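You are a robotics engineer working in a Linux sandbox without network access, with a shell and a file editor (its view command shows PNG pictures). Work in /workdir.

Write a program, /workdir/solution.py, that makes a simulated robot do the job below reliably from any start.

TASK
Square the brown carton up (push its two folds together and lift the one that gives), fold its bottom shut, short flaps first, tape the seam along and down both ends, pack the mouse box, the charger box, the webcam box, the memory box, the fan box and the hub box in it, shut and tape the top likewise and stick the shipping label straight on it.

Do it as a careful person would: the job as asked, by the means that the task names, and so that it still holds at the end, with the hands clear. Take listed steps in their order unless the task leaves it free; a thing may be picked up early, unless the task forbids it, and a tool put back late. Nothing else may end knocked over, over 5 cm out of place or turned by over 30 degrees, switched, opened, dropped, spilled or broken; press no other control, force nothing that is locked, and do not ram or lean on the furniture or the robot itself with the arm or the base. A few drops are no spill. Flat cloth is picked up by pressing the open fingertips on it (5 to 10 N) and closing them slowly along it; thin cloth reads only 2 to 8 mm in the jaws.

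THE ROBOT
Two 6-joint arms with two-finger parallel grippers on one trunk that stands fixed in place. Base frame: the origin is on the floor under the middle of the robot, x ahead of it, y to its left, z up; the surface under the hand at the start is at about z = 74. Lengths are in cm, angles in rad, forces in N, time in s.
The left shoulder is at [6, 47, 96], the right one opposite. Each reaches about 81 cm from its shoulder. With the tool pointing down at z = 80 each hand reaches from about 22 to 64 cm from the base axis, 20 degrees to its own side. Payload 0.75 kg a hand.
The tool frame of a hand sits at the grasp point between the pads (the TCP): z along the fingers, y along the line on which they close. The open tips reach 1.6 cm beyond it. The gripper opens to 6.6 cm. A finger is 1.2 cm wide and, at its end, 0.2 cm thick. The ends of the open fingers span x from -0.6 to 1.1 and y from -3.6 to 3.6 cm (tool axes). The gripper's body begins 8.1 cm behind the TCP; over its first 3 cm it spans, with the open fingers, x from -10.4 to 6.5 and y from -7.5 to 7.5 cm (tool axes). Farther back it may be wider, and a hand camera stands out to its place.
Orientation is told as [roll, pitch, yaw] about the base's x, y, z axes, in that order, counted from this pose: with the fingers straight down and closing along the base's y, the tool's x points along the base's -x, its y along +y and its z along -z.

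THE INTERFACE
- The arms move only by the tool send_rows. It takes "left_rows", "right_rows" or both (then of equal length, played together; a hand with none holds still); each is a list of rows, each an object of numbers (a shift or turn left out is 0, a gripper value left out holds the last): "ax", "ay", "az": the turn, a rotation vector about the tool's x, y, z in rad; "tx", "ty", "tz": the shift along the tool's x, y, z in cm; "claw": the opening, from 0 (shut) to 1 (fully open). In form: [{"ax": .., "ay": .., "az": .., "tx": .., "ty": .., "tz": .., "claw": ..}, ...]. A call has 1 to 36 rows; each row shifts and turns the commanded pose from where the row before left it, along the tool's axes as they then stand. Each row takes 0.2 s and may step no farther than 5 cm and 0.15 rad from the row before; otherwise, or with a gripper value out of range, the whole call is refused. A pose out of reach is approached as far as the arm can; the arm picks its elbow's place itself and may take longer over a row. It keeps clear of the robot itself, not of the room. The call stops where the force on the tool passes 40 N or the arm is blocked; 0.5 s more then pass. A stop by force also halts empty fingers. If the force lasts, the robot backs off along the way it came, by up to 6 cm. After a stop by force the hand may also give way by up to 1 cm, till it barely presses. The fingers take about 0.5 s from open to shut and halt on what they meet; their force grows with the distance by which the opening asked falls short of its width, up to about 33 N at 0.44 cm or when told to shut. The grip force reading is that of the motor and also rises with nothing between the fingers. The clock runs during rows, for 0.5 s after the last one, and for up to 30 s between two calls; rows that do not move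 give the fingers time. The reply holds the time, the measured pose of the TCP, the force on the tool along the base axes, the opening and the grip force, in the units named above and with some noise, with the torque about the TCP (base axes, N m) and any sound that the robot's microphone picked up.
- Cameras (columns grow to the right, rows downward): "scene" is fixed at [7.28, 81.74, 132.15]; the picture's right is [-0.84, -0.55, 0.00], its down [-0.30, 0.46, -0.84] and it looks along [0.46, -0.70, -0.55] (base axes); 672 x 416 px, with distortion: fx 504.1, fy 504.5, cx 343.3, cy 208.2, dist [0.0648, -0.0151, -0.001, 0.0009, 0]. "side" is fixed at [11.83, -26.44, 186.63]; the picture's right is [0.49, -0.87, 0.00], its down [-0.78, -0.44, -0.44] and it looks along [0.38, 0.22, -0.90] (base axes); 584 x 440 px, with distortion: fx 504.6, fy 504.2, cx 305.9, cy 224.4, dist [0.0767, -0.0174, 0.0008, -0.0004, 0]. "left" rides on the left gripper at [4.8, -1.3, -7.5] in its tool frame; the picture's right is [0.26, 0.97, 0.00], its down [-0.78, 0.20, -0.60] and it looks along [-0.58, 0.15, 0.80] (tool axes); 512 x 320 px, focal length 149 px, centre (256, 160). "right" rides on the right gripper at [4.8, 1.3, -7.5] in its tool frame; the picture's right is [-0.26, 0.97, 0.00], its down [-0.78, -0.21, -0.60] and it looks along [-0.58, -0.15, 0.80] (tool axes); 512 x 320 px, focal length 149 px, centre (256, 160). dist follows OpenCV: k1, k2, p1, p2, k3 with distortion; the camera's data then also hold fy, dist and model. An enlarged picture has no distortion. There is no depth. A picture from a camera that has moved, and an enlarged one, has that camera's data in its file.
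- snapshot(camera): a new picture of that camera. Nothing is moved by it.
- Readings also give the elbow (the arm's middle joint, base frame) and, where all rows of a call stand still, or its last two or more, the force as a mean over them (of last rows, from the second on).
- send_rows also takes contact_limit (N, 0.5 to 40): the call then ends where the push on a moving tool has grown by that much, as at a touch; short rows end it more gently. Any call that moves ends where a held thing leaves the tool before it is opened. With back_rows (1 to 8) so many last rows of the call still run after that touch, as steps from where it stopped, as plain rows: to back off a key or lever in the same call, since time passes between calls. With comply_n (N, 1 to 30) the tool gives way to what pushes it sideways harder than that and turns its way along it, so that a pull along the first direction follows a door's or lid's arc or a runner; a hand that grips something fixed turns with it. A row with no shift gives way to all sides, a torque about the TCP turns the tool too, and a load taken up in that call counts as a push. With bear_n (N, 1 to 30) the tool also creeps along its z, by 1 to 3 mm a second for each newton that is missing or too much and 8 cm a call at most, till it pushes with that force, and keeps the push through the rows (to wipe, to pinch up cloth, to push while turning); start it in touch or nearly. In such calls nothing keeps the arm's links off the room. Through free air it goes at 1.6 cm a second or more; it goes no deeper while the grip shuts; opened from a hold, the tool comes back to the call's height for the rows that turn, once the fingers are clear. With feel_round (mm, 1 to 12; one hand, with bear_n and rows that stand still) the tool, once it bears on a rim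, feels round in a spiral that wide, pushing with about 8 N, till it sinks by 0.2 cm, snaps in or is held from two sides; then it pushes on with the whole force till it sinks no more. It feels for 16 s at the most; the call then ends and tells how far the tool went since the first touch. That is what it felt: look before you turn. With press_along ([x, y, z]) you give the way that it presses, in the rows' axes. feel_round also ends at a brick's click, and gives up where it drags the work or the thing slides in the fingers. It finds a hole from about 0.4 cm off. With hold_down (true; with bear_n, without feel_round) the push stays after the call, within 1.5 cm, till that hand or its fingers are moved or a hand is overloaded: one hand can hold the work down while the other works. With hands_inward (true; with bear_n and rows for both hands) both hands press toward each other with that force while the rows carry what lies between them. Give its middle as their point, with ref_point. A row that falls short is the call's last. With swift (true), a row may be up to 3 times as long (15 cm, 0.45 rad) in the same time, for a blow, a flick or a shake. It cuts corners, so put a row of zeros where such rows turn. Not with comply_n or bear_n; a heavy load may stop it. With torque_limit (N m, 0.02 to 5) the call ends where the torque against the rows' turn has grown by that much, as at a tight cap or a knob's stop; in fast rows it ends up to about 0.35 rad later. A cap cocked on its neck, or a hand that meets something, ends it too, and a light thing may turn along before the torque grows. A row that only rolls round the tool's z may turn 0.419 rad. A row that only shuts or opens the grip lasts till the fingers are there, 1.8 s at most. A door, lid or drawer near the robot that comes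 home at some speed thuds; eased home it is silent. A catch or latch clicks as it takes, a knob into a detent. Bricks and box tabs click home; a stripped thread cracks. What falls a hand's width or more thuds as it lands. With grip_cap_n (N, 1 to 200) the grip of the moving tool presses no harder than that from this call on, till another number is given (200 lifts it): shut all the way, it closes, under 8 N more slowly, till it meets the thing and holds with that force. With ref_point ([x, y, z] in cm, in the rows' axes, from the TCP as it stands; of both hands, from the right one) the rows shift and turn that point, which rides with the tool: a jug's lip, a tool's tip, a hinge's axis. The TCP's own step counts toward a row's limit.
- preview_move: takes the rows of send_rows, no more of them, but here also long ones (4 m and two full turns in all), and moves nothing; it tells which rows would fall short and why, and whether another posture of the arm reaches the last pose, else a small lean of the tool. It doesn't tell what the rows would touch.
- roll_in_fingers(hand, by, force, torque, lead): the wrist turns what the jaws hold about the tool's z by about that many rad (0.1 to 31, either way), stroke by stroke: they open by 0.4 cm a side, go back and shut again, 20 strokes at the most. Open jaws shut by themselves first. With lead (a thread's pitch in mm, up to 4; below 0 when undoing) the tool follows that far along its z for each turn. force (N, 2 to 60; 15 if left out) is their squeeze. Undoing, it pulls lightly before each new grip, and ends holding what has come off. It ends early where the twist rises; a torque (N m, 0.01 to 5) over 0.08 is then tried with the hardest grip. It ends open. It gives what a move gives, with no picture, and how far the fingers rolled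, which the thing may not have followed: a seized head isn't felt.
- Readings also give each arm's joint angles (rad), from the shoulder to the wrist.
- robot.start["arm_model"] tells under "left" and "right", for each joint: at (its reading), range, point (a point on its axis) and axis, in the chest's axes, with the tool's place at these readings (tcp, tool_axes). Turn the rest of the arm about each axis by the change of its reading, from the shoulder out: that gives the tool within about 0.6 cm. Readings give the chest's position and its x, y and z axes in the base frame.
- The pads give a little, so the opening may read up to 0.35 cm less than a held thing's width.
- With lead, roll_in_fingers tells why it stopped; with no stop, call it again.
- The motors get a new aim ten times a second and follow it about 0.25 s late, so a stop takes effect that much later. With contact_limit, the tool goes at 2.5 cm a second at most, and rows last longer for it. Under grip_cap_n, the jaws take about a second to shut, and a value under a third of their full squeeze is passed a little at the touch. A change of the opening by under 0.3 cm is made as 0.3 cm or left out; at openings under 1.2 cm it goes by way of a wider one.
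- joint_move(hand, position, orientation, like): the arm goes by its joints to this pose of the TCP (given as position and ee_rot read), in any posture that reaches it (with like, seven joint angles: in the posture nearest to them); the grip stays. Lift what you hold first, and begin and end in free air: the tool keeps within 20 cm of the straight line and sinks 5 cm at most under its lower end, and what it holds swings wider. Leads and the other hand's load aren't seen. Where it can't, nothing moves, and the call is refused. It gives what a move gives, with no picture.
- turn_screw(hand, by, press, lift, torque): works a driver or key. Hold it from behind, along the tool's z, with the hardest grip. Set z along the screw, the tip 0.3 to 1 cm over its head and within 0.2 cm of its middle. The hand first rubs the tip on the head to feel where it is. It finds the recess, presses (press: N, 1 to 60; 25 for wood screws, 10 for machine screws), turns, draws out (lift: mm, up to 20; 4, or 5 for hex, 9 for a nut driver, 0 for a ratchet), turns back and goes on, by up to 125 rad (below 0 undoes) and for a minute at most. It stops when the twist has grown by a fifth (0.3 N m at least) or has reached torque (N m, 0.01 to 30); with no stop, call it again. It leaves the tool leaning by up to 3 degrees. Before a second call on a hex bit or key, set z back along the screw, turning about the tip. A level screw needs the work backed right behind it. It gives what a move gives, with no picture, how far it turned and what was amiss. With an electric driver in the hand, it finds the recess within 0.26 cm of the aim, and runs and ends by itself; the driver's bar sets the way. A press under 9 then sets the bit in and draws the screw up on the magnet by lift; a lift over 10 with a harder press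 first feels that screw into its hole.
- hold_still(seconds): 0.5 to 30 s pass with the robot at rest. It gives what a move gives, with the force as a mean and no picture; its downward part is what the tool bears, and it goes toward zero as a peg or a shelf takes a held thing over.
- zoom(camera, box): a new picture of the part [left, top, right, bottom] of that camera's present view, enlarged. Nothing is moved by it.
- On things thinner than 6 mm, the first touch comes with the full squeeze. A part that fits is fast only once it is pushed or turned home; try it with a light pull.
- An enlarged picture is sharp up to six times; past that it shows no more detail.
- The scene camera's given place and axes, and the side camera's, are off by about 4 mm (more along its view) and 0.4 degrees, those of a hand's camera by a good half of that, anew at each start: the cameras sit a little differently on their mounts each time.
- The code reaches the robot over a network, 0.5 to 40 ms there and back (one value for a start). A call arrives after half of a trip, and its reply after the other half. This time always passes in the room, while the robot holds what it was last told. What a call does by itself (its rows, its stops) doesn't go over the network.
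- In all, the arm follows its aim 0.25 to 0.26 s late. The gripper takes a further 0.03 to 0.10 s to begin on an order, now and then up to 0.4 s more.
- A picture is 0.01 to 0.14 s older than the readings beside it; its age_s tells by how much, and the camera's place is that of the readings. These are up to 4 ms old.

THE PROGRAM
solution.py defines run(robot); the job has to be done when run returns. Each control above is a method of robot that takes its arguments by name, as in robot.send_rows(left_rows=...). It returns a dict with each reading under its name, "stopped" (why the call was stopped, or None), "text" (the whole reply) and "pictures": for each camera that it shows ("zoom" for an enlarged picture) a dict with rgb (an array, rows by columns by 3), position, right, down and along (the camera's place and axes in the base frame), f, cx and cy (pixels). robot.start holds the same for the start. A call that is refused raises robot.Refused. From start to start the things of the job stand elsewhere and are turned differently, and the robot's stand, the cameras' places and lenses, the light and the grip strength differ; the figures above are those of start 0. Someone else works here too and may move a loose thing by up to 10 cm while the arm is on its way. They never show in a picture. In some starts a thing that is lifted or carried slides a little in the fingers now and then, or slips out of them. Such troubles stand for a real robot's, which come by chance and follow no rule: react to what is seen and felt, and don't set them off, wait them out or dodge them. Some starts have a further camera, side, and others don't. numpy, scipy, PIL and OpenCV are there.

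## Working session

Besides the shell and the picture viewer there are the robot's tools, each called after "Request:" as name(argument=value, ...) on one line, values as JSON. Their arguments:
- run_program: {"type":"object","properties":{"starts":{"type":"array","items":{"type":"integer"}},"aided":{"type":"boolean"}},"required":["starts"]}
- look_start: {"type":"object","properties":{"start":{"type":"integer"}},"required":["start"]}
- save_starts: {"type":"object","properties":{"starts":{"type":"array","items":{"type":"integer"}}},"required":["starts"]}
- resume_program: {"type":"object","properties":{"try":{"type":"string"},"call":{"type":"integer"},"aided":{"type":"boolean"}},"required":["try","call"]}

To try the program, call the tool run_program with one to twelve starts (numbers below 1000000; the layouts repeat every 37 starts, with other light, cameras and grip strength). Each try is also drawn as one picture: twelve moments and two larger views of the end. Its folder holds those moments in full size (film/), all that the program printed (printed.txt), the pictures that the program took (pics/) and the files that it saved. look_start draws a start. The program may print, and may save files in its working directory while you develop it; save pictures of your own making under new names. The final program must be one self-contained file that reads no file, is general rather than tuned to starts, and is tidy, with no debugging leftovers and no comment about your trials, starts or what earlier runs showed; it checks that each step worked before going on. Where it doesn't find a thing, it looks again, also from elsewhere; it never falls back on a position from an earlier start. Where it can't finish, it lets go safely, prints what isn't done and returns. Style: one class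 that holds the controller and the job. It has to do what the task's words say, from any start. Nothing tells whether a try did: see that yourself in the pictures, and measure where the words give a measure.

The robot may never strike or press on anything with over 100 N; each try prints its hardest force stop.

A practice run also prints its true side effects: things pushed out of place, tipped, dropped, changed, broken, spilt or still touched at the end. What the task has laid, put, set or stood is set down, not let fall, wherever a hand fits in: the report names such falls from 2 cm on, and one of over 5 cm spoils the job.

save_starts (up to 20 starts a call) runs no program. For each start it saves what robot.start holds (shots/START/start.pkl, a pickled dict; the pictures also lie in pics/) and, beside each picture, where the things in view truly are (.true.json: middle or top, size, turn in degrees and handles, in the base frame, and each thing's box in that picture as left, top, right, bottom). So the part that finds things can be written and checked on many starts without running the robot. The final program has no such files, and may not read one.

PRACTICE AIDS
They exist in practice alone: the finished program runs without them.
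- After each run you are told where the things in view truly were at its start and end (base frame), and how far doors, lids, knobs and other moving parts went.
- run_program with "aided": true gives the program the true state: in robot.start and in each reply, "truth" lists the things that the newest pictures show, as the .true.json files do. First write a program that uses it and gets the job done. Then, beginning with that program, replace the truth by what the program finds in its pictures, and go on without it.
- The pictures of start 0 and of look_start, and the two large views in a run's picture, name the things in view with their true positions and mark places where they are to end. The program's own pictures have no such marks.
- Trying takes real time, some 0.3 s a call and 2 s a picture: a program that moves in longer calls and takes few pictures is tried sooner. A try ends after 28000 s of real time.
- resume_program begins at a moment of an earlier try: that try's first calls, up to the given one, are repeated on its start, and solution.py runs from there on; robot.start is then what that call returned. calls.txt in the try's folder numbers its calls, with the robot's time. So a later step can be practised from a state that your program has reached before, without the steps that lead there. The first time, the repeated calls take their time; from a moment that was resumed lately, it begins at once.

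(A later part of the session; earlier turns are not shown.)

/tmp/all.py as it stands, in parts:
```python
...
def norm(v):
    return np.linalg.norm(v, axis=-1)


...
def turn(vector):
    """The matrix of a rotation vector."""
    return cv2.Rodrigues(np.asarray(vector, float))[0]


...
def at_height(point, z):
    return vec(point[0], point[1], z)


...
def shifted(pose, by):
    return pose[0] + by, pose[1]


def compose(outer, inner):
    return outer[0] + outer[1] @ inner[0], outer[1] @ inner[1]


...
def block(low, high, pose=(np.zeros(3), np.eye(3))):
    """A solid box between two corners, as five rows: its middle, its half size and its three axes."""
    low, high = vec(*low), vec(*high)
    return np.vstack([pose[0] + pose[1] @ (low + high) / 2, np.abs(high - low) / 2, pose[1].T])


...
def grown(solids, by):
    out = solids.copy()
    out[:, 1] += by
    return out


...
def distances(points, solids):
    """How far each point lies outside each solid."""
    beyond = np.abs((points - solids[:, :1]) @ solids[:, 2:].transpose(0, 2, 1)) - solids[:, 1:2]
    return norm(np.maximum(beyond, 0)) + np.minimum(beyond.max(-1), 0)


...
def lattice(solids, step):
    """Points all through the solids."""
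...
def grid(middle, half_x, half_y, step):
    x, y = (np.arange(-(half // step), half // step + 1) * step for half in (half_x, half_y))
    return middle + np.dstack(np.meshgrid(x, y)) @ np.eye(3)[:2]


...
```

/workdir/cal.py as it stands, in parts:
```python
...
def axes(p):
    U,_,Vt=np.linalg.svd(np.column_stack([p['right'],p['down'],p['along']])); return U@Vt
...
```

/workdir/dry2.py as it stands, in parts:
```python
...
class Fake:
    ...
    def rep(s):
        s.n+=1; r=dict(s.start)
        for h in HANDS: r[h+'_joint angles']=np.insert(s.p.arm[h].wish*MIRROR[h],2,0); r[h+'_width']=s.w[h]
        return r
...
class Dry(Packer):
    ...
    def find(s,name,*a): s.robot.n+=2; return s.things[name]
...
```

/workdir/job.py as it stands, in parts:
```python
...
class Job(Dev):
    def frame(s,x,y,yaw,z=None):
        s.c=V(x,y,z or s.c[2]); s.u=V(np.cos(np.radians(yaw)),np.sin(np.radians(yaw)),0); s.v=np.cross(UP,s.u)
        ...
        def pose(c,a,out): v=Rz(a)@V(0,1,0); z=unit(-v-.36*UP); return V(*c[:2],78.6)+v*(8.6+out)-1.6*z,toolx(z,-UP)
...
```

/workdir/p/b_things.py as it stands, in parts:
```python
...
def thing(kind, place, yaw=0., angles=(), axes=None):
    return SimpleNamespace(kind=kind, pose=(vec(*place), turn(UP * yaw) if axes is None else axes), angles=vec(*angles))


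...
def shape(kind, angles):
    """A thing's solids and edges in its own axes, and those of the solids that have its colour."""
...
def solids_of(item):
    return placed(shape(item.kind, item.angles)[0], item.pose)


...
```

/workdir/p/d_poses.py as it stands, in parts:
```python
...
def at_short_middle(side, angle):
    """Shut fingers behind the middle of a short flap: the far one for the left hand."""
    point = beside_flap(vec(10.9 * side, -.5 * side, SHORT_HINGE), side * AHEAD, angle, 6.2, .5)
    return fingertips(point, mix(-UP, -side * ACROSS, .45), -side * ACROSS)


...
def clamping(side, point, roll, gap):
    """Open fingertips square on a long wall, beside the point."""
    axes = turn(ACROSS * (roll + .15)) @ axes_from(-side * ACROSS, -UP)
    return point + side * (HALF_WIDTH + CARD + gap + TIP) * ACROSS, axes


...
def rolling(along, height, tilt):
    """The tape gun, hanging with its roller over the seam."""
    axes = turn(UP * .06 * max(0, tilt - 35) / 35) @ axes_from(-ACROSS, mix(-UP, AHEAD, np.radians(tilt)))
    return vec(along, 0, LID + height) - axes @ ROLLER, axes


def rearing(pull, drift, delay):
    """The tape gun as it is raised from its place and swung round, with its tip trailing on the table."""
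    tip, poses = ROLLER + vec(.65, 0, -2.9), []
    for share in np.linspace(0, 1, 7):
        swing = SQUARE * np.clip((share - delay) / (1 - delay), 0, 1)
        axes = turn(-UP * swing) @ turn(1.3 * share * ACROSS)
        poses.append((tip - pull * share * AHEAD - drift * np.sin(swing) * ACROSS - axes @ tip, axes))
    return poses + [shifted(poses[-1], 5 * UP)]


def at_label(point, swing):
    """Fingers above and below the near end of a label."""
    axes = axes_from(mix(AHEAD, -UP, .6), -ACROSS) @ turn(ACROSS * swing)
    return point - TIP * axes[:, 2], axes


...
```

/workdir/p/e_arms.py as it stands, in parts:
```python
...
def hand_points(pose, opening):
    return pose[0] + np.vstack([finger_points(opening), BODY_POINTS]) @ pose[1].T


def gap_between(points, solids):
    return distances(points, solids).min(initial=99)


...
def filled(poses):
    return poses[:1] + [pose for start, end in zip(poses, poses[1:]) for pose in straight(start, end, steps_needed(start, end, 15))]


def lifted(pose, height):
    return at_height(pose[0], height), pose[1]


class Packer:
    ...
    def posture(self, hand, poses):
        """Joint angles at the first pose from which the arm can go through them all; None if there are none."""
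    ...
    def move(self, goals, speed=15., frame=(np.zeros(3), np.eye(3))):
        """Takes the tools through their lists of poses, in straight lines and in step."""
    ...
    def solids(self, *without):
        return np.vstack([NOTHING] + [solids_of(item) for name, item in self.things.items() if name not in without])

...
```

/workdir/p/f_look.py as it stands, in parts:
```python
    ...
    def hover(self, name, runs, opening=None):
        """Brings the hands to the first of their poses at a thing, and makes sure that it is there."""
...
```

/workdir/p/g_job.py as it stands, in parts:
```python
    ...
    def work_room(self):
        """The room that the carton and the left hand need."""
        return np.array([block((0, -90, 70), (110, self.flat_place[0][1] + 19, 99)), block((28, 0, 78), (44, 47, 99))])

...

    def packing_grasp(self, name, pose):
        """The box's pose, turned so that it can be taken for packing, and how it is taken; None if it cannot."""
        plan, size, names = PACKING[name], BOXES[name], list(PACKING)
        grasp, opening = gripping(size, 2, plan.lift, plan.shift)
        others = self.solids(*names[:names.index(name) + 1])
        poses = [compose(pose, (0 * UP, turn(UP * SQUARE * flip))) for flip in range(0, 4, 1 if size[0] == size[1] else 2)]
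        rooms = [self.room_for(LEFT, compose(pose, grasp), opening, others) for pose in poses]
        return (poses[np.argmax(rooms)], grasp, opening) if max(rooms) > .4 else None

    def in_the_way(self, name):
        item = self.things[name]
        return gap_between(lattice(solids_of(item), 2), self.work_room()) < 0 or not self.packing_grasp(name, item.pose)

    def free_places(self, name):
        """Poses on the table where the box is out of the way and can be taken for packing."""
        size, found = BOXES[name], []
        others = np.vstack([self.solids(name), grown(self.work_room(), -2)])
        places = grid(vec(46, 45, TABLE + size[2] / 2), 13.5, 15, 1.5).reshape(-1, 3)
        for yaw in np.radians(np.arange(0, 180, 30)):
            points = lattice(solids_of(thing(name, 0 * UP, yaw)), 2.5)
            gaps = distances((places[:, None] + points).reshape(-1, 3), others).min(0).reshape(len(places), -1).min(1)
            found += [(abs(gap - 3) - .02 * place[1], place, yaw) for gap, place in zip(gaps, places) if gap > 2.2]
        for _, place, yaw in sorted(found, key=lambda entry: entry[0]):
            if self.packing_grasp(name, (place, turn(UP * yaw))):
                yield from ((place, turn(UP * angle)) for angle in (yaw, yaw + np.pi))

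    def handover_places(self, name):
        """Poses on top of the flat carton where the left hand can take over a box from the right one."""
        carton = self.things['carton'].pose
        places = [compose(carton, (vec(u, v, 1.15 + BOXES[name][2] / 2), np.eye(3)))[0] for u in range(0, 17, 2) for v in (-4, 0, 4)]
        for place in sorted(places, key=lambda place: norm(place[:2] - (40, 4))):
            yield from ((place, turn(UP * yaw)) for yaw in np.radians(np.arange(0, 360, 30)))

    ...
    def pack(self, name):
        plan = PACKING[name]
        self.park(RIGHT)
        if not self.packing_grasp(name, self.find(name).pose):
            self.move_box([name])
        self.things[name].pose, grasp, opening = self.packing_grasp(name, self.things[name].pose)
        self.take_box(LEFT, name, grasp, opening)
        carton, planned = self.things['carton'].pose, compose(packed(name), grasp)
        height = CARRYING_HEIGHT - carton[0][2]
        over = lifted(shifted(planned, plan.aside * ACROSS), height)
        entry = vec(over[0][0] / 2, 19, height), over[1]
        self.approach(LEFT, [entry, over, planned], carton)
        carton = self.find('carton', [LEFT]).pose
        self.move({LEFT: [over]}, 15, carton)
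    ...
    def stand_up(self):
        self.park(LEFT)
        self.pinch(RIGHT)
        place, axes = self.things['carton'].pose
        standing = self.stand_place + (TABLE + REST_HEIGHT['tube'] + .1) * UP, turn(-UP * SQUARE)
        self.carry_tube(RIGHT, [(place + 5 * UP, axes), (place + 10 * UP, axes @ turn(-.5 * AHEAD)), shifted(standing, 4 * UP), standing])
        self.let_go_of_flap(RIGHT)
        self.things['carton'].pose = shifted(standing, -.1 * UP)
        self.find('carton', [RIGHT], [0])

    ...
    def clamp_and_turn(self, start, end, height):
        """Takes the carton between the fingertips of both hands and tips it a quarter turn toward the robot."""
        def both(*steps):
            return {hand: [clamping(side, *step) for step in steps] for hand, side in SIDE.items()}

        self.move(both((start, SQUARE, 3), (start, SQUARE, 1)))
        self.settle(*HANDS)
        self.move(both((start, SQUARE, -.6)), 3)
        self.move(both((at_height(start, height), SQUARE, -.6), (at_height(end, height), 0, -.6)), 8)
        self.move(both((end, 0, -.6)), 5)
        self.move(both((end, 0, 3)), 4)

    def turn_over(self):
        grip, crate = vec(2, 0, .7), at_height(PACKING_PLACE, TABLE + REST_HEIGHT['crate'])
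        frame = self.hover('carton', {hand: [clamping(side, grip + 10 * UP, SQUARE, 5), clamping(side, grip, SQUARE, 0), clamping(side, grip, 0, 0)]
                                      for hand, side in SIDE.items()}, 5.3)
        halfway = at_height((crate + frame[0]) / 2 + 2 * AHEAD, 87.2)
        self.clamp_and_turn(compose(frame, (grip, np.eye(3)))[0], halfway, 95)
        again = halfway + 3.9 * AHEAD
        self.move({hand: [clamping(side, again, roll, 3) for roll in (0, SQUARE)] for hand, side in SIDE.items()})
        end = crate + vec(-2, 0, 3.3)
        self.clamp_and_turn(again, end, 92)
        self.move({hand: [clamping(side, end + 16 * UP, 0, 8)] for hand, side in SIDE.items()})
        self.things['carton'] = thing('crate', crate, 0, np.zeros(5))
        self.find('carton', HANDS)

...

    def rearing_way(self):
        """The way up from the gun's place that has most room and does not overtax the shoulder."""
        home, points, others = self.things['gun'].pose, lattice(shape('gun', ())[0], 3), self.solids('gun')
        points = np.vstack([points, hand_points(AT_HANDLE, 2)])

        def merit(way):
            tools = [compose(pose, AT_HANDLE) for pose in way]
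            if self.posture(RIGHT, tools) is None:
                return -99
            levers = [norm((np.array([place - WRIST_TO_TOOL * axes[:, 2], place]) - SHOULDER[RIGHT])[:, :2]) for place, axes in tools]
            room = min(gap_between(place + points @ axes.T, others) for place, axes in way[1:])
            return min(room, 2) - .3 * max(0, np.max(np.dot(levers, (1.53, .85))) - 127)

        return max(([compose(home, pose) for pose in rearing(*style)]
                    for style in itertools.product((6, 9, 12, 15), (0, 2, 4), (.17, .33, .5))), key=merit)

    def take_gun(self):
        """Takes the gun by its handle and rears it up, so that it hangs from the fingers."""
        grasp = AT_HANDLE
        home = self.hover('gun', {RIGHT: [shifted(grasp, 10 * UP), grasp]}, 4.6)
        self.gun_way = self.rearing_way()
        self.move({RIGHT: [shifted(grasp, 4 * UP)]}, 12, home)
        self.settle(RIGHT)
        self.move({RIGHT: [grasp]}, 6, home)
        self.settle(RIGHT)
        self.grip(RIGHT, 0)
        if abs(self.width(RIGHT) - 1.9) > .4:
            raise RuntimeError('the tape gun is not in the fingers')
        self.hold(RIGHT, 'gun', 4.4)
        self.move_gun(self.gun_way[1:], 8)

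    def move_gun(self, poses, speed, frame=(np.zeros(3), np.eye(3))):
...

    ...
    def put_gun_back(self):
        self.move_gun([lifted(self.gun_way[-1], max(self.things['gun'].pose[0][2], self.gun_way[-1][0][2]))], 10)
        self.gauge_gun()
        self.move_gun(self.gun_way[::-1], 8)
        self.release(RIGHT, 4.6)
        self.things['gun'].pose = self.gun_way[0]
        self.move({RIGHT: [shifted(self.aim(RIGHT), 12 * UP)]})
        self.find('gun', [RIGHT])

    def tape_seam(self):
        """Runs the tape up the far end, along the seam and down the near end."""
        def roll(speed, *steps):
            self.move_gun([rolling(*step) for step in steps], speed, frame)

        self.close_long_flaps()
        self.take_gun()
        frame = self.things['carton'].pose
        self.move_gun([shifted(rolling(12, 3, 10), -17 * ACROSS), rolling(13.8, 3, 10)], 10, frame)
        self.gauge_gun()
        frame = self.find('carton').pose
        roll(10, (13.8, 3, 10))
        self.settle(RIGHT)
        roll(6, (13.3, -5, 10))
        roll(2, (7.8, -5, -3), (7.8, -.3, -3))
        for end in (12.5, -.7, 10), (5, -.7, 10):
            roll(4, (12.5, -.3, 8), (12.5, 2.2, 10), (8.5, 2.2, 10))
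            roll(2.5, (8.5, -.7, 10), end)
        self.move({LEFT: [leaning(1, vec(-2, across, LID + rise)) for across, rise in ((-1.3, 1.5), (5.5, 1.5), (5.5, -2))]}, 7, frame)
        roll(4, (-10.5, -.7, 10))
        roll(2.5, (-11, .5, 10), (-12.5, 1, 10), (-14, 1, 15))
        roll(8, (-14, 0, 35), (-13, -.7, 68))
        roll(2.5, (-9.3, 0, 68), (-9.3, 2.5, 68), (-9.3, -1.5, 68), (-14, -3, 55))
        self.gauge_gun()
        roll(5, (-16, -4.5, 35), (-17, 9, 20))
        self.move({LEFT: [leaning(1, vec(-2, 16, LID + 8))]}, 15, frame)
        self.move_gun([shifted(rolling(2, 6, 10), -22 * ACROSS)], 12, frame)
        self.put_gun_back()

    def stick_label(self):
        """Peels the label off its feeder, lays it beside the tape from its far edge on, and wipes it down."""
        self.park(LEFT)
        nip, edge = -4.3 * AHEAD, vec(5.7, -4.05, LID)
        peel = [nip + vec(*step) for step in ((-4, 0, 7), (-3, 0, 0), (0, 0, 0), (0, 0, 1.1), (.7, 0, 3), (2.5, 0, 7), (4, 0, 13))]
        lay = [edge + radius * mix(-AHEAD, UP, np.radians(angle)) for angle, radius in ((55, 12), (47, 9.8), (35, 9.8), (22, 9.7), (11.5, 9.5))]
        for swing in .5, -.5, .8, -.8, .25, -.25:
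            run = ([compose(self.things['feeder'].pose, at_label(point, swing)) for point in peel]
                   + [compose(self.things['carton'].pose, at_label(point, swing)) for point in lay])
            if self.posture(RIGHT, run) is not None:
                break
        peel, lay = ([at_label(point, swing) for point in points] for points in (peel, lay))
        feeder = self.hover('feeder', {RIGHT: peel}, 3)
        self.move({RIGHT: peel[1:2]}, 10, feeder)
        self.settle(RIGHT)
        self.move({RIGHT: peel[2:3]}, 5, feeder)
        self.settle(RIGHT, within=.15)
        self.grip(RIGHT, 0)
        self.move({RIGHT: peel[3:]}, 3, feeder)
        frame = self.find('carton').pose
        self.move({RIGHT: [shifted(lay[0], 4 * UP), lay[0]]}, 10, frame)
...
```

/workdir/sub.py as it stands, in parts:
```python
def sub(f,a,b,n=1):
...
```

View /workdir/v/m.png

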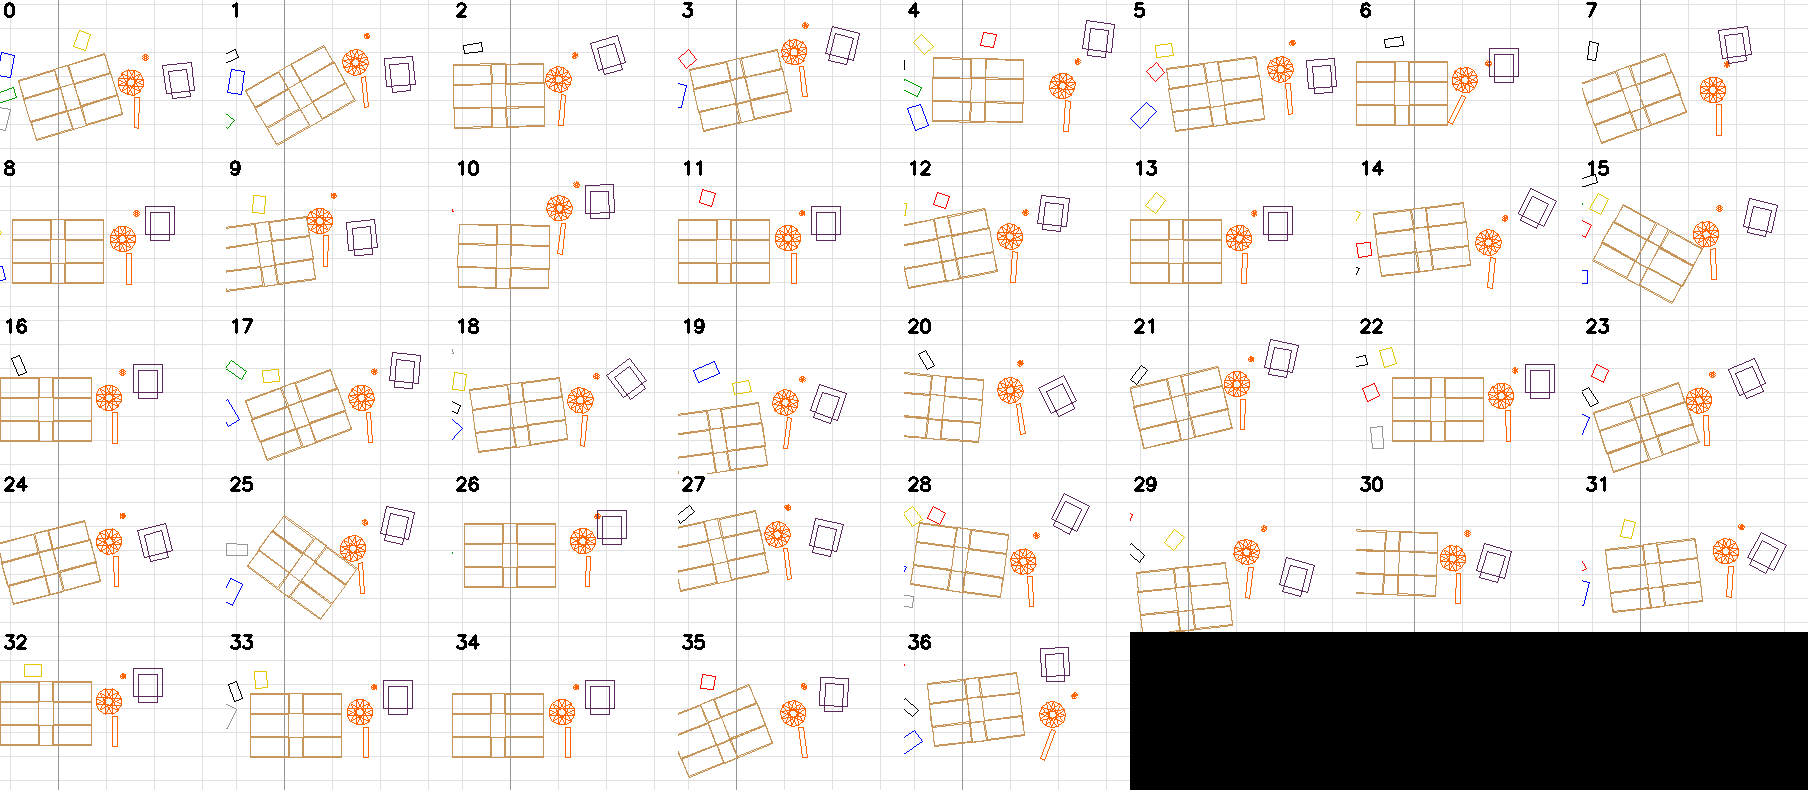

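```bash
cd /workdir && python3 - <<'E'
from sub import *
rep('d','def rearing(','def at_label','''def rearing(pull):
    """The tape gun as it is raised from its place, with its tip trailing on the table, and lifted off."""
    tip = ROLLER + vec(.65, 0, -2.9)
    poses = [(tip + share * pull - turn(1.05 * share * ACROSS) @ tip, turn(1.05 * share * ACROSS)) for share in np.linspace(0, 1, 6)]
    return poses + [shifted(poses[-1], 9 * UP)]


''')
sub('d','angle, 6.2, .5)','angle, 5.5, .5)')
rep('g','    def rearing_way','        self.move({RIGHT: [shifted(grasp, 4','''    def rearing_way(self):
        """The way up from the gun's place that has most room and does not overtax the shoulder."""
        home, others = self.things['gun'].pose, np.vstack([PLATFORM, self.solids('gun')])
        points = np.vstack([lattice(shape('gun', ())[0], 3), hand_points(AT_HANDLE, 2)])
        hanging = shifted(compose((self.tape_place + 92 * UP, np.eye(3)), rolling(12, -9, 10)), -20 * ACROSS)

        def merit(way):
            tools = [compose(pose, AT_HANDLE) for pose in way]
            if self.posture(RIGHT, tools) is None:
                return -99
            levers = [norm((np.array([place - WRIST_TO_TOOL * axes[:, 2], place]) - SHOULDER[RIGHT])[:, :2]) for place, axes in tools]
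            room = min(gap_between(place + points @ axes.T, others) for place, axes in filled(way)[2:])
            return min(room, 2) - .3 * max(0, np.max(np.dot(levers, (1.53, .85))) - 125)

        return max(([compose(home, pose) for pose in rearing(-length * mix(AHEAD, ACROSS, angle))] + [shifted(hanging, 10 * UP)]
                    for length in (10, 14, 18, 22, 26) for angle in (0, .15, -.15, .3)), key=merit)

    def take_gun(self):
        """Takes the gun by its handle and rears it up, so that it hangs from the fingers."""
        grasp = AT_HANDLE
        home = self.hover('gun', {RIGHT: [shifted(grasp, 10 * UP), grasp]}, 4.6)
        self.gun_way = self.rearing_way()
''')
sub('g',"        self.move_gun([lifted(self.gun_way[-1], max(self.things['gun'].pose[0][2], self.gun_way[-1][0][2]))], 10)\n","        self.move_gun(self.gun_way[-1:], 10)\n")
sub('g',"self.move_gun([shifted(rolling(12, 3, 10), -17 * ACROSS), rolling(13.8, 3, 10)], 10, frame)","roll(10, (13.8, 3, 10))")
sub('g',"shifted(rolling(2, 6, 10), -22 * ACROSS)","shifted(rolling(0, 9, 10), -16 * ACROSS)")
sub('g',"""        return np.array([block((0, -90, 70), (110, self.flat_place[0][1] + 19, 99)), block((28, 0, 78), (44, 47, 99))])""",
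"""        y = self.flat_place[0][1]
        return np.array([block((0, -90, 70), (110, max(27, y + 16), 99)), block((0, 0, 77), (110, y + 19, 99)),
                         block((28, 0, 78), (44, 47, 99))])""")
rep('g',"        others = np.vstack([self.solids(name), grown","    def handover_places",'''        others = np.vstack([self.solids(name), grown(self.work_room(), -.7)])
        places = grid(vec(46, 45, TABLE + size[2] / 2), 13.5, 15, 1.5).reshape(-1, 3)
        for yaw in np.radians(np.arange(0, 180, 30)):
            points = lattice(solids_of(thing(name, 0 * UP, yaw)), 2.5)
            gaps = distances((places[:, None] + points).reshape(-1, 3), others).min(0).reshape(len(places), -1).min(1)
            found += [(abs(gap - 2.8) - .05 * place[1], place, yaw) for gap, place in zip(gaps, places) if gap > 1.5]
        settled = [other for other in BOXES if other != name and other in self.things and not self.in_the_way(other)]
        for _, place, yaw in sorted(found, key=lambda entry: entry[0]):
            things = {**self.things, name: thing(name, place, yaw)}
            if all(self.packing_grasp(other, things) for other in [name] + settled):
                yield from ((place, turn(UP * angle)) for angle in (yaw, yaw + np.pi))

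''')
sub('g','def packing_grasp(self, name, pose):','def packing_grasp(self, name, things):')
sub('g','''        others = self.solids(*names[:names.index(name) + 1])
        poses = [compose(pose, (0''','''        others = np.vstack([solids_of(things[other]) for other in names[names.index(name) + 1:] + ['carton']])
        poses = [compose(things[name].pose, (0''')
sub('g','''        item = self.things[name]
        return gap_between(lattice(solids_of(item), 2), self.work_room()) < 0 or not self.packing_grasp(name, item.pose)''',
'''        points = lattice(solids_of(self.things[name]), 2)
        return gap_between(points, self.work_room()) < 0 or not self.packing_grasp(name, self.things)''')
sub('g','''        if not self.packing_grasp(name, self.find(name).pose):''','''        self.find(name)
        if not self.packing_grasp(name, self.things):''')
sub('g','self.packing_grasp(name, self.things[name].pose)','self.packing_grasp(name, self.things)')
sub('g',"[(place + 5 * UP, axes), (place + 10 * UP, axes @ turn(-.5 * AHEAD)), shifted(standing, 4 * UP), standing]",
"[(place + 4 * UP, axes), (at_height((place + standing[0]) / 2, 92), axes @ turn(-.5 * AHEAD)),\n                                shifted(standing, 4 * UP), standing]")
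sub('g',"halfway = at_height((crate + frame[0]) / 2 + 2 * AHEAD, 87.2)","halfway = at_height(crate - 2.5 * AHEAD, 87.2)")
sub('g',"[clamping(side, again, roll, 3) for roll in (0, SQUARE)]","[clamping(side, again + rise * UP, roll, 2.5) for roll, rise in ((0, 3), (SQUARE, 3))]")
sub('g',"both((start, SQUARE, 3), (start, SQUARE, 1))","both((start, SQUARE, 2.5), (start, SQUARE, 1))")
sub('g',"both((end, 0, 3))","both((end, 0, 2))")
rep('g',"        for swing in .5, -.5","        feeder = self.hover",'''
        def room(swing):
            run = ([compose(self.things['feeder'].pose, at_label(point, swing)) for point in peel]
                   + [compose(self.things['carton'].pose, at_label(point, swing)) for point in lay])
            if self.posture(RIGHT, run) is None:
                return -9
            return min(2, gap_between(hand_points(run[1], 3), np.vstack([PLATFORM, self.solids('feeder')])))

        swing = max((.5, -.5, .25, -.25, .75, -.75, 0), key=room)
        peel, lay = ([at_label(point, swing) for point in points] for points in (peel, lay))
''')
E
cat > dryall <<'E'
#!/bin/bash
(python3 dry2.py $(seq 0 2 36) > /tmp/a.txt &  python3 dry2.py $(seq 1 2 36) > /tmp/b.txt; wait); sort -n /tmp/a.txt /tmp/b.txt | sed -E 's/calls [0-9]+ rows [0-9]+ [0-9]+s//' | grep -vE '^[0-9]+ ok y0 [0-9]+ *$' | cut -c1-250
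E
chmod +x dryall; ./dryall
```

```text
1 FAIL a pose is out of reach @ ['tape_seam:1570', 'take_gun:1547', 'move_gun:1550', 'move:931'] y0 9  
3 FAIL a pose is out of reach @ ['tape_seam:1570', 'take_gun:1547', 'move_gun:1550', 'move:931'] y0 12  
4 FAIL a pose is out of reach @ ['tape_seam:1570', 'take_gun:1547', 'move_gun:1550', 'move:931'] y0 9  
5 FAIL a pose is out of reach @ ['tape_seam:1570', 'take_gun:1547', 'move_gun:1550', 'move:931'] y0 9  
6 FAIL a pose is out of reach @ ['square_up:1347', 'approach:1000'] y0 23  square_up/l/plat:0.5@1339
9 FAIL there is no free place for the webcam box @ ['make_room:1249', 'move_box:1241', 'set_box_down:1224'] y0 23  
10 FAIL a pose is out of reach @ ['tape_seam:1570', 'take_gun:1547', 'move_gun:1550', 'move:931'] y0 17  
12 ok y0 18  set_box_down/l/q5:0.4@1228
14 FAIL a pose is out of reach @ ['stick_label:1617', 'move:931'] y0 10  
15 FAIL a pose is out of reach @ ['tape_seam:1570', 'take_gun:1547', 'move_gun:1550', 'move:931'] y0 10  set_box_down/l/plat:-1.8@1226
17 FAIL a pose is out of reach @ ['tape_seam:1570', 'take_gun:1547', 'move_gun:1550', 'move:931'] y0 9  
18 FAIL a pose is out of reach @ ['tape_seam:1570', 'take_gun:1547', 'move_gun:1550', 'move:931'] y0 11  
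19 FAIL a pose is out of reach @ ['square_up:1347', 'approach:1000'] y0 21  
20 FAIL a pose is out of reach @ ['tape_seam:1570', 'take_gun:1547', 'move_gun:1550', 'move:931'] y0 16  
21 FAIL a pose is out of reach @ ['tape_seam:1570', 'take_gun:1547', 'move_gun:1550', 'move:931'] y0 18  
22 FAIL a pose is out of reach @ ['tape_seam:1570', 'take_gun:1547', 'move_gun:1550', 'move:931'] y0 9  
24 FAIL a pose is out of reach @ ['tape_seam:1570', 'take_gun:1547', 'move_gun:1550', 'move:931'] y0 16  
25 FAIL a pose is out of reach @ ['tape_seam:1570', 'take_gun:1547', 'move_gun:1550', 'move:931'] y0 9  
26 FAIL a pose is out of reach @ ['tape_seam:1570', 'take_gun:1547', 'move_gun:1550', 'move:931'] y0 9  
27 FAIL a pose is out of reach @ ['tape_seam:1570', 'take_gun:1547', 'move_gun:1550', 'move:931'] y0 19  
28 ok y0 17  set_box_down/l/charger:0.4@1228
29 ok y0 15  stick_label/r/carton:-0.0@1619
30 FAIL there is no free place for the mouse box @ ['make_room:1249', 'move_box:1241', 'set_box_down:1224'] y0 25  
31 FAIL a pose is out of reach @ ['tape_seam:1570', 'take_gun:1547', 'move_gun:1550', 'move:931'] y0 9  
32 FAIL a pose is out of reach @ ['tape_seam:1570', 'take_gun:1547', 'move_gun:1550', 'move:931'] y0 17  
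33 FAIL a pose is out of reach @ ['tape_seam:1570', 'take_gun:1547', 'move_gun:1550', 'move:931'] y0 9  
35 FAIL a pose is out of reach @ ['tape_seam:1570', 'take_gun:1547', 'move_gun:1550', 'move:931'] y0 16  
```

```bash
cd /workdir && wc -l p/*.py && cat p/a_geo.py p/b_things.py
```

```text
  241 p/a_geo.py
   75 p/b_things.py
  288 p/c_see.py
  140 p/d_poses.py
  262 p/e_arms.py
  115 p/f_look.py
  533 p/g_job.py
 1654 total
"""Sets up a carton, packs six boxes in it, tapes it shut and labels it.

Lengths are in cm. A pose is a pair of a place and a matrix whose columns are its axes.
"""
import functools
import itertools
from types import SimpleNamespace

import cv2
import numpy as np
from scipy.spatial.transform import Rotation

HANDS = LEFT, RIGHT = 'left', 'right'
SIDE = {LEFT: 1, RIGHT: -1}
AHEAD, ACROSS, UP = np.eye(3)
DOWNWARD = np.diag([-1., 1., -1.])
TABLE = 74.
TIP = 1.6
FULL_OPENING = 6.6


# ---------------------------------------------------------------- geometry

def vec(*values):
    return np.array(values, float)


def norm(v):
    return np.linalg.norm(v, axis=-1)


def unit(v):
    return v / np.maximum(norm(v), 1e-9)[..., None]


def turn(vector):
    """The matrix of a rotation vector."""
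    return cv2.Rodrigues(np.asarray(vector, float))[0]


def turn_of(matrix):
    """The rotation vector of a matrix."""
    return Rotation.from_matrix(matrix).as_rotvec()


def wrap(angle, period=2 * np.pi):
    return (angle + period / 2) % period - period / 2


def heading(v):
    return np.arctan2(v[1], v[0])


def mix(a, b, angle):
    """The direction that is turned from a toward b by the angle."""
    return a * np.cos(angle) + b * np.sin(angle)


def at_height(point, z):
    return vec(point[0], point[1], z)


def axes_from(z, x):
    """Axes with this z, and with their x as near to the given one as can be."""
    z = unit(z)
    x = unit(x - (x @ z) * z)
    return np.column_stack([x, np.cross(z, x), z])


def fingertips(point, z, x):
    """The tool pose that has the ends of the fingers at the point."""
    axes = axes_from(z, x)
    return point - TIP * axes[:, 2], axes


def shifted(pose, by):
    return pose[0] + by, pose[1]


def compose(outer, inner):
    return outer[0] + outer[1] @ inner[0], outer[1] @ inner[1]


def inverse(pose):
    return -pose[1].T @ pose[0], pose[1].T


def block(low, high, pose=(np.zeros(3), np.eye(3))):
    """A solid box between two corners, as five rows: its middle, its half size and its three axes."""
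    low, high = vec(*low), vec(*high)
    return np.vstack([pose[0] + pose[1] @ (low + high) / 2, np.abs(high - low) / 2, pose[1].T])


def placed(solids, pose):
    out = solids @ pose[1].T
    out[:, 0] += pose[0]
    out[:, 1] = solids[:, 1]
    return out


def grown(solids, by):
    out = solids.copy()
    out[:, 1] += by
    return out


CORNERS = np.array(list(itertools.product((-1., 1.), repeat=3)))
BOX_EDGES = np.array([(i, i | bit) for bit in (1, 2, 4) for i in range(8) if not i & bit])


def corners(solids):
    return solids[:, :1] + (CORNERS * solids[:, 1:2]) @ solids[:, 2:]


def box_edges(solids, piece=2.5):
    """The edges of boxes, cut into short pieces, without those across thin sheets."""
    pieces = []
    for solid, ends in zip(solids, corners(solids)):
        for (i, j), length in zip(BOX_EDGES, np.repeat(2 * solid[1, ::-1], 4)):
            if length > 1:
                cuts = np.linspace(ends[i], ends[j], int(length / piece + 1.5))
                pieces.append(np.stack([cuts[:-1], cuts[1:]], 1))
    return np.vstack(pieces)


def ring_edges(middle, radius, count=16):
    angles = np.linspace(0, 2 * np.pi, count + 1)[:, None]
    points = middle + radius * (1 + 3.3 / count ** 2) * mix(AHEAD, ACROSS, angles)
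    return np.stack([points[:-1], points[1:]], 1)


def distances(points, solids):
    """How far each point lies outside each solid."""
    beyond = np.abs((points - solids[:, :1]) @ solids[:, 2:].transpose(0, 2, 1)) - solids[:, 1:2]
    return norm(np.maximum(beyond, 0)) + np.minimum(beyond.max(-1), 0)


def crossed(eye, points, solids, reach=1.):
    """Whether the line of sight to each point meets a solid within this share of the way."""
    axes = solids[:, 2:].transpose(0, 2, 1)
    start, way = (eye - solids[:, :1]) @ axes, (points - eye) @ axes + 1e-9
    first, second = (-solids[:, 1:2] - start) / way, (solids[:, 1:2] - start) / way
    enter, leave = np.minimum(first, second).max(-1), np.maximum(first, second).min(-1)
    return ((enter < leave) & (enter > 0) & (enter < reach)).any(0)


def lattice(solids, step):
    """Points all through the solids."""
    points = []
    for solid in solids:
        steps = [np.linspace(-half, half, int(np.ceil(2 * half / step)) + 1) for half in solid[1]]
        points.append(solid[0] + np.array(list(itertools.product(*steps))) @ solid[2:])
    return np.vstack(points)


# ---------------------------------------------------------------- the arms
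# Joints are counted as on the right arm. An arm's error holds the offsets of its six joints, the
# shift and the turn of its base, and the shift and the turn of its camera.

SHOULDER = {hand: vec(6, 47 * SIDE[hand], 96) for hand in HANDS}
MIRROR = {LEFT: vec(-1, 1, 1, -1, 1, -1), RIGHT: np.ones(6)}
UPPER_ARM, ELBOW_OFFSET, FOREARM, WRIST_TO_TOOL = np.hypot(30, 5.955), np.arctan2(5.955, 30), 30., 19.97
LOWEST = vec(-3.054, -1.815, .5, -3.054, -1.8326, -3.054)
HIGHEST = vec(3.054, 1.2217, 3.1067, 3.054, 2.199, 3.054)
FLANGE = np.array([[0., 0, 1], [0, 1, 0], [-1, 0, 0]])
NO_ERROR = np.zeros(18)
PARK = vec(-.3, -.4, 1.95, 0, 1.6, 0)


def forward(hand, joints, error=NO_ERROR):
    """The tool's pose, the places of elbow and wrist, and the joints' axes."""
    q = joints + error[:6]
    base = turn(error[9:12]) @ turn(UP * q[0])
    shoulder = SHOULDER[hand] + error[6:9]
    elbow = shoulder + UPPER_ARM * base @ mix(UP, AHEAD, q[1] + ELBOW_OFFSET)
    forearm = base @ turn(ACROSS * (q[1] + q[2] - np.pi / 2))
    wrist = elbow + FOREARM * forearm[:, 0]
    rolled = forearm @ turn(AHEAD * q[3])
    end = rolled @ turn(ACROSS * q[4]) @ turn(AHEAD * q[5])
    axes = base[:, 2], base[:, 1], base[:, 1], forearm[:, 0], rolled[:, 1], end[:, 0]
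    return (wrist + WRIST_TO_TOOL * end[:, 0], end @ FLANGE), elbow, wrist, np.array(axes)


def backward(hand, pose, error, near=None, margin=.03):
    """The joints for a pose, in the posture nearest to the given joints; None if it is out of reach."""
    base = turn(error[9:12])
    wrist = base.T @ (pose[0] - WRIST_TO_TOOL * pose[1][:, 2] - SHOULDER[hand] - error[6:9])
    span = norm(wrist)
    if not 5 < span < UPPER_ARM + FOREARM - .15:
        return None
    lean = np.arctan2(norm(wrist[:2]), wrist[2])
    upper = lean - np.arccos((UPPER_ARM ** 2 + span ** 2 - FOREARM ** 2) / (2 * UPPER_ARM * span)) - ELBOW_OFFSET
    lower = lean + np.arccos((FOREARM ** 2 + span ** 2 - UPPER_ARM ** 2) / (2 * FOREARM * span))
    end = (base @ turn(UP * heading(wrist)) @ turn(ACROSS * (lower - np.pi / 2))).T @ pose[1] @ FLANGE.T
    roll, pitch = np.arctan2(end[1, 0], -end[2, 0]), np.arccos(np.clip(end[0, 0], -1, 1))
    spin = np.arctan2(end[0, 1], end[0, 2])
    postures = [vec(heading(wrist), upper, lower - upper, *rest) - error[:6]
                for rest in ((roll, pitch, spin), (wrap(roll + np.pi), -pitch, wrap(spin + np.pi)))]
    joints = postures[0]
    if near is not None:
        for posture in postures:
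            posture[3::2] = near[3::2] + wrap(posture[3::2] - near[3::2])
        joints = min(postures, key=lambda posture: np.abs(posture - near).sum())
    return joints if (joints > LOWEST + margin).all() and (joints < HIGHEST - margin).all() else None


def sag_and_friction(hand, joints, load):
    """How far the soft joints hang from their aim, and how far they trail it."""
    (tool, axes), elbow, wrist, spins = forward(hand, joints)
    pivots = np.array([SHOULDER[hand], SHOULDER[hand], elbow, wrist, wrist, wrist])

    def levers(point):
        return (np.cross(UP, point - pivots) * spins).sum(1) / 30

    gripper = levers(wrist + 8 * axes[:, 2])
    weight = gripper[1] + levers(wrist)[1] + .7 * levers(elbow)[1]
    sag = np.radians([0, .2 + .31 * weight, .35, 2.2 * gripper[3], .9 * gripper[4], 0])
    friction = np.radians([.22, .48 + .15 * weight, .48, .27, .3, .22])
    return sag + load * levers(tool) * vec(0, 1, 1, 3, 3, 0) * .0015, friction


HAND_BODY = np.array([block((-3.5, -7.5, -11), (2.5, 7.5, -7.5)), block((-11, -2.2, -14.5), (-5.5, 2.2, -9.7)),
                      block((-6, -3, -23), (3, 3, -11)), block((4, -2.5, -8.7), (6.3, 2.5, -6.6))])
PLATFORM = np.array([block((-30, -62, 80), (18, 62, 83.3))]
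                    + [block((-1, 40 * side, 83), (13, 54 * side, 100)) for side in (-1, 1)])


def finger_solids(opening):
    """The tapering fingers as steps, in the tool's axes."""
    return np.array([block((-.6 - .29 * back, side * opening / 2, TIP - back - 1.1),
                           (.6 + .29 * back, side * (opening / 2 + .25 + .27 * back), TIP - back + .9))
                     for side in (-1, 1) for back in (.9, 2.9, 4.9, 6.9)])


def arm_solids(hand, joints, error, opening):
    pose, elbow, wrist, axes = forward(hand, joints, error)
    links = [block((-4, -4, -4), (4, 4, norm(end - start) + 3), (start, axes_from(end - start, axes[1])))
             for start, end in ((SHOULDER[hand], elbow), (elbow, wrist))]
    return np.vstack([links, placed(np.vstack([HAND_BODY, finger_solids(opening)]), pose)])


# ---------------------------------------------------------------- the things
# A thing has a kind, a pose and, if it is the carton, the angles of its shear and of its upper
# flaps (far, near, left, right: 0 is upright, a quarter turn is shut).

BOXES = {'hub': vec(7.4, 3.6, 2.4), 'fan': vec(5.5, 5.5, 2.4), 'memory': vec(8, 4.2, 2),
         'webcam': vec(7, 5, 4.6), 'mouse': vec(9.6, 5.6, 3.8), 'charger': vec(9, 4.8, 3.4)}
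HALF_LENGTH, HALF_WIDTH, CARD, FLAP = 11., 8., .3, 8.1
SHORT_HINGE, LONG_HINGE, LID = 4.7, 5.1, 5.35
SQUARE = np.pi / 2
LABEL = vec(11.4, 7.6, .02)
ROLL, ROLLER = vec(3.6, .85, 0), vec(14.15, -5.05, 0)
REST_HEIGHT = {'lying': 0., 'tube': 13.1, 'crate': 5.2, 'gun': 2.9, 'feeder': 7.5}


def thing(kind, place, yaw=0., angles=(), axes=None):
    return SimpleNamespace(kind=kind, pose=(vec(*place), turn(UP * yaw) if axes is None else axes), angles=vec(*angles))


def carton_solids(angles, lower):
    """Walls and flaps round the carton's middle: x along the long walls, z along the tube."""
    across = mix(ACROSS, AHEAD, angles[0])
    walls = ((HALF_LENGTH * AHEAD, across, HALF_WIDTH, SHORT_HINGE), (-HALF_LENGTH * AHEAD, -across, HALF_WIDTH, SHORT_HINGE),
             (HALF_WIDTH * across, -AHEAD, HALF_LENGTH, LONG_HINGE), (-HALF_WIDTH * across, AHEAD, HALF_LENGTH, LONG_HINGE))
    solids = []
    for (middle, along, half, hinge), upper in zip(walls, angles[1:]):
        out = np.cross(along, UP)
        solids.append(block((0, -half, -hinge), (CARD, half, hinge), (middle, axes_from(UP, out))))
        for up, angle in ((UP, upper), (-UP, lower)):
            pose = middle + CARD / 2 * out + hinge * up, axes_from(mix(up, -out, angle), mix(out, up, angle))
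            solids.append(block((-CARD / 2, .2 - half, 0), (CARD / 2, half - .2, FLAP), pose))
    return np.array(solids)


def lying_middle(shear):
    """The pose of the tube in the axes of the wall that it lies on."""
    return HALF_WIDTH * mix(UP, AHEAD, shear) + (CARD + .05) * UP, turn(AHEAD * SQUARE)


def drum(middle, radius, half):
    return [block((-.96 * radius, -.27 * radius, -half), (.96 * radius, .27 * radius, half), (middle, turn(UP * angle)))
            for angle in np.arange(6) * np.pi / 6]


def shape(kind, angles):
    """A thing's solids and edges in its own axes, and those of the solids that have its colour."""
    if kind == 'gun':
        handle = np.array([block((-15.3, -2.65, -1.55), (-2.6, -.75, 1.55))])
        painted = np.vstack([handle, drum(ROLL, 5.4, 2.4)])
        rings = (ROLL + 2.4 * UP, 5.4), (ROLL - 2.4 * UP, 5.4), (ROLL + 2.45 * UP, 3.8), (ROLLER + 2.7 * UP, 1.1, 8)
        edges = np.vstack([box_edges(handle)] + [ring_edges(*ring) for ring in rings])
        return np.vstack([painted, drum(ROLLER, 1.2, 2.7)[::2]]), edges, painted
    if kind == 'feeder':
        solids = np.array([block(-LABEL / 2, LABEL / 2), block((-3.3, -5.95, -7.5), (8.4, 5.95, -.1))])
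        return solids, box_edges(solids), solids[:1]
    if kind == 'label':
        solids = np.array([block(-LABEL / 2, LABEL / 2)])
    elif kind in BOXES:
        solids = np.array([block(-BOXES[kind] / 2, BOXES[kind] / 2)])
    else:
        solids = carton_solids(angles, SQUARE if kind == 'crate' else 0)
    if kind == 'lying':
        solids = placed(solids, lying_middle(angles[0]))
    return solids, box_edges(solids, 2.5 if len(solids) == 1 else 4), solids


def solids_of(item):
    return placed(shape(item.kind, item.angles)[0], item.pose)


def nudged(item, by):
    """The thing shifted and turned along its own axes, with its angles changed."""
    place, axes = compose(item.pose, (by[:3], turn(by[3:6])))
    return thing(item.kind, place, angles=item.angles + by[6:], axes=axes)
```

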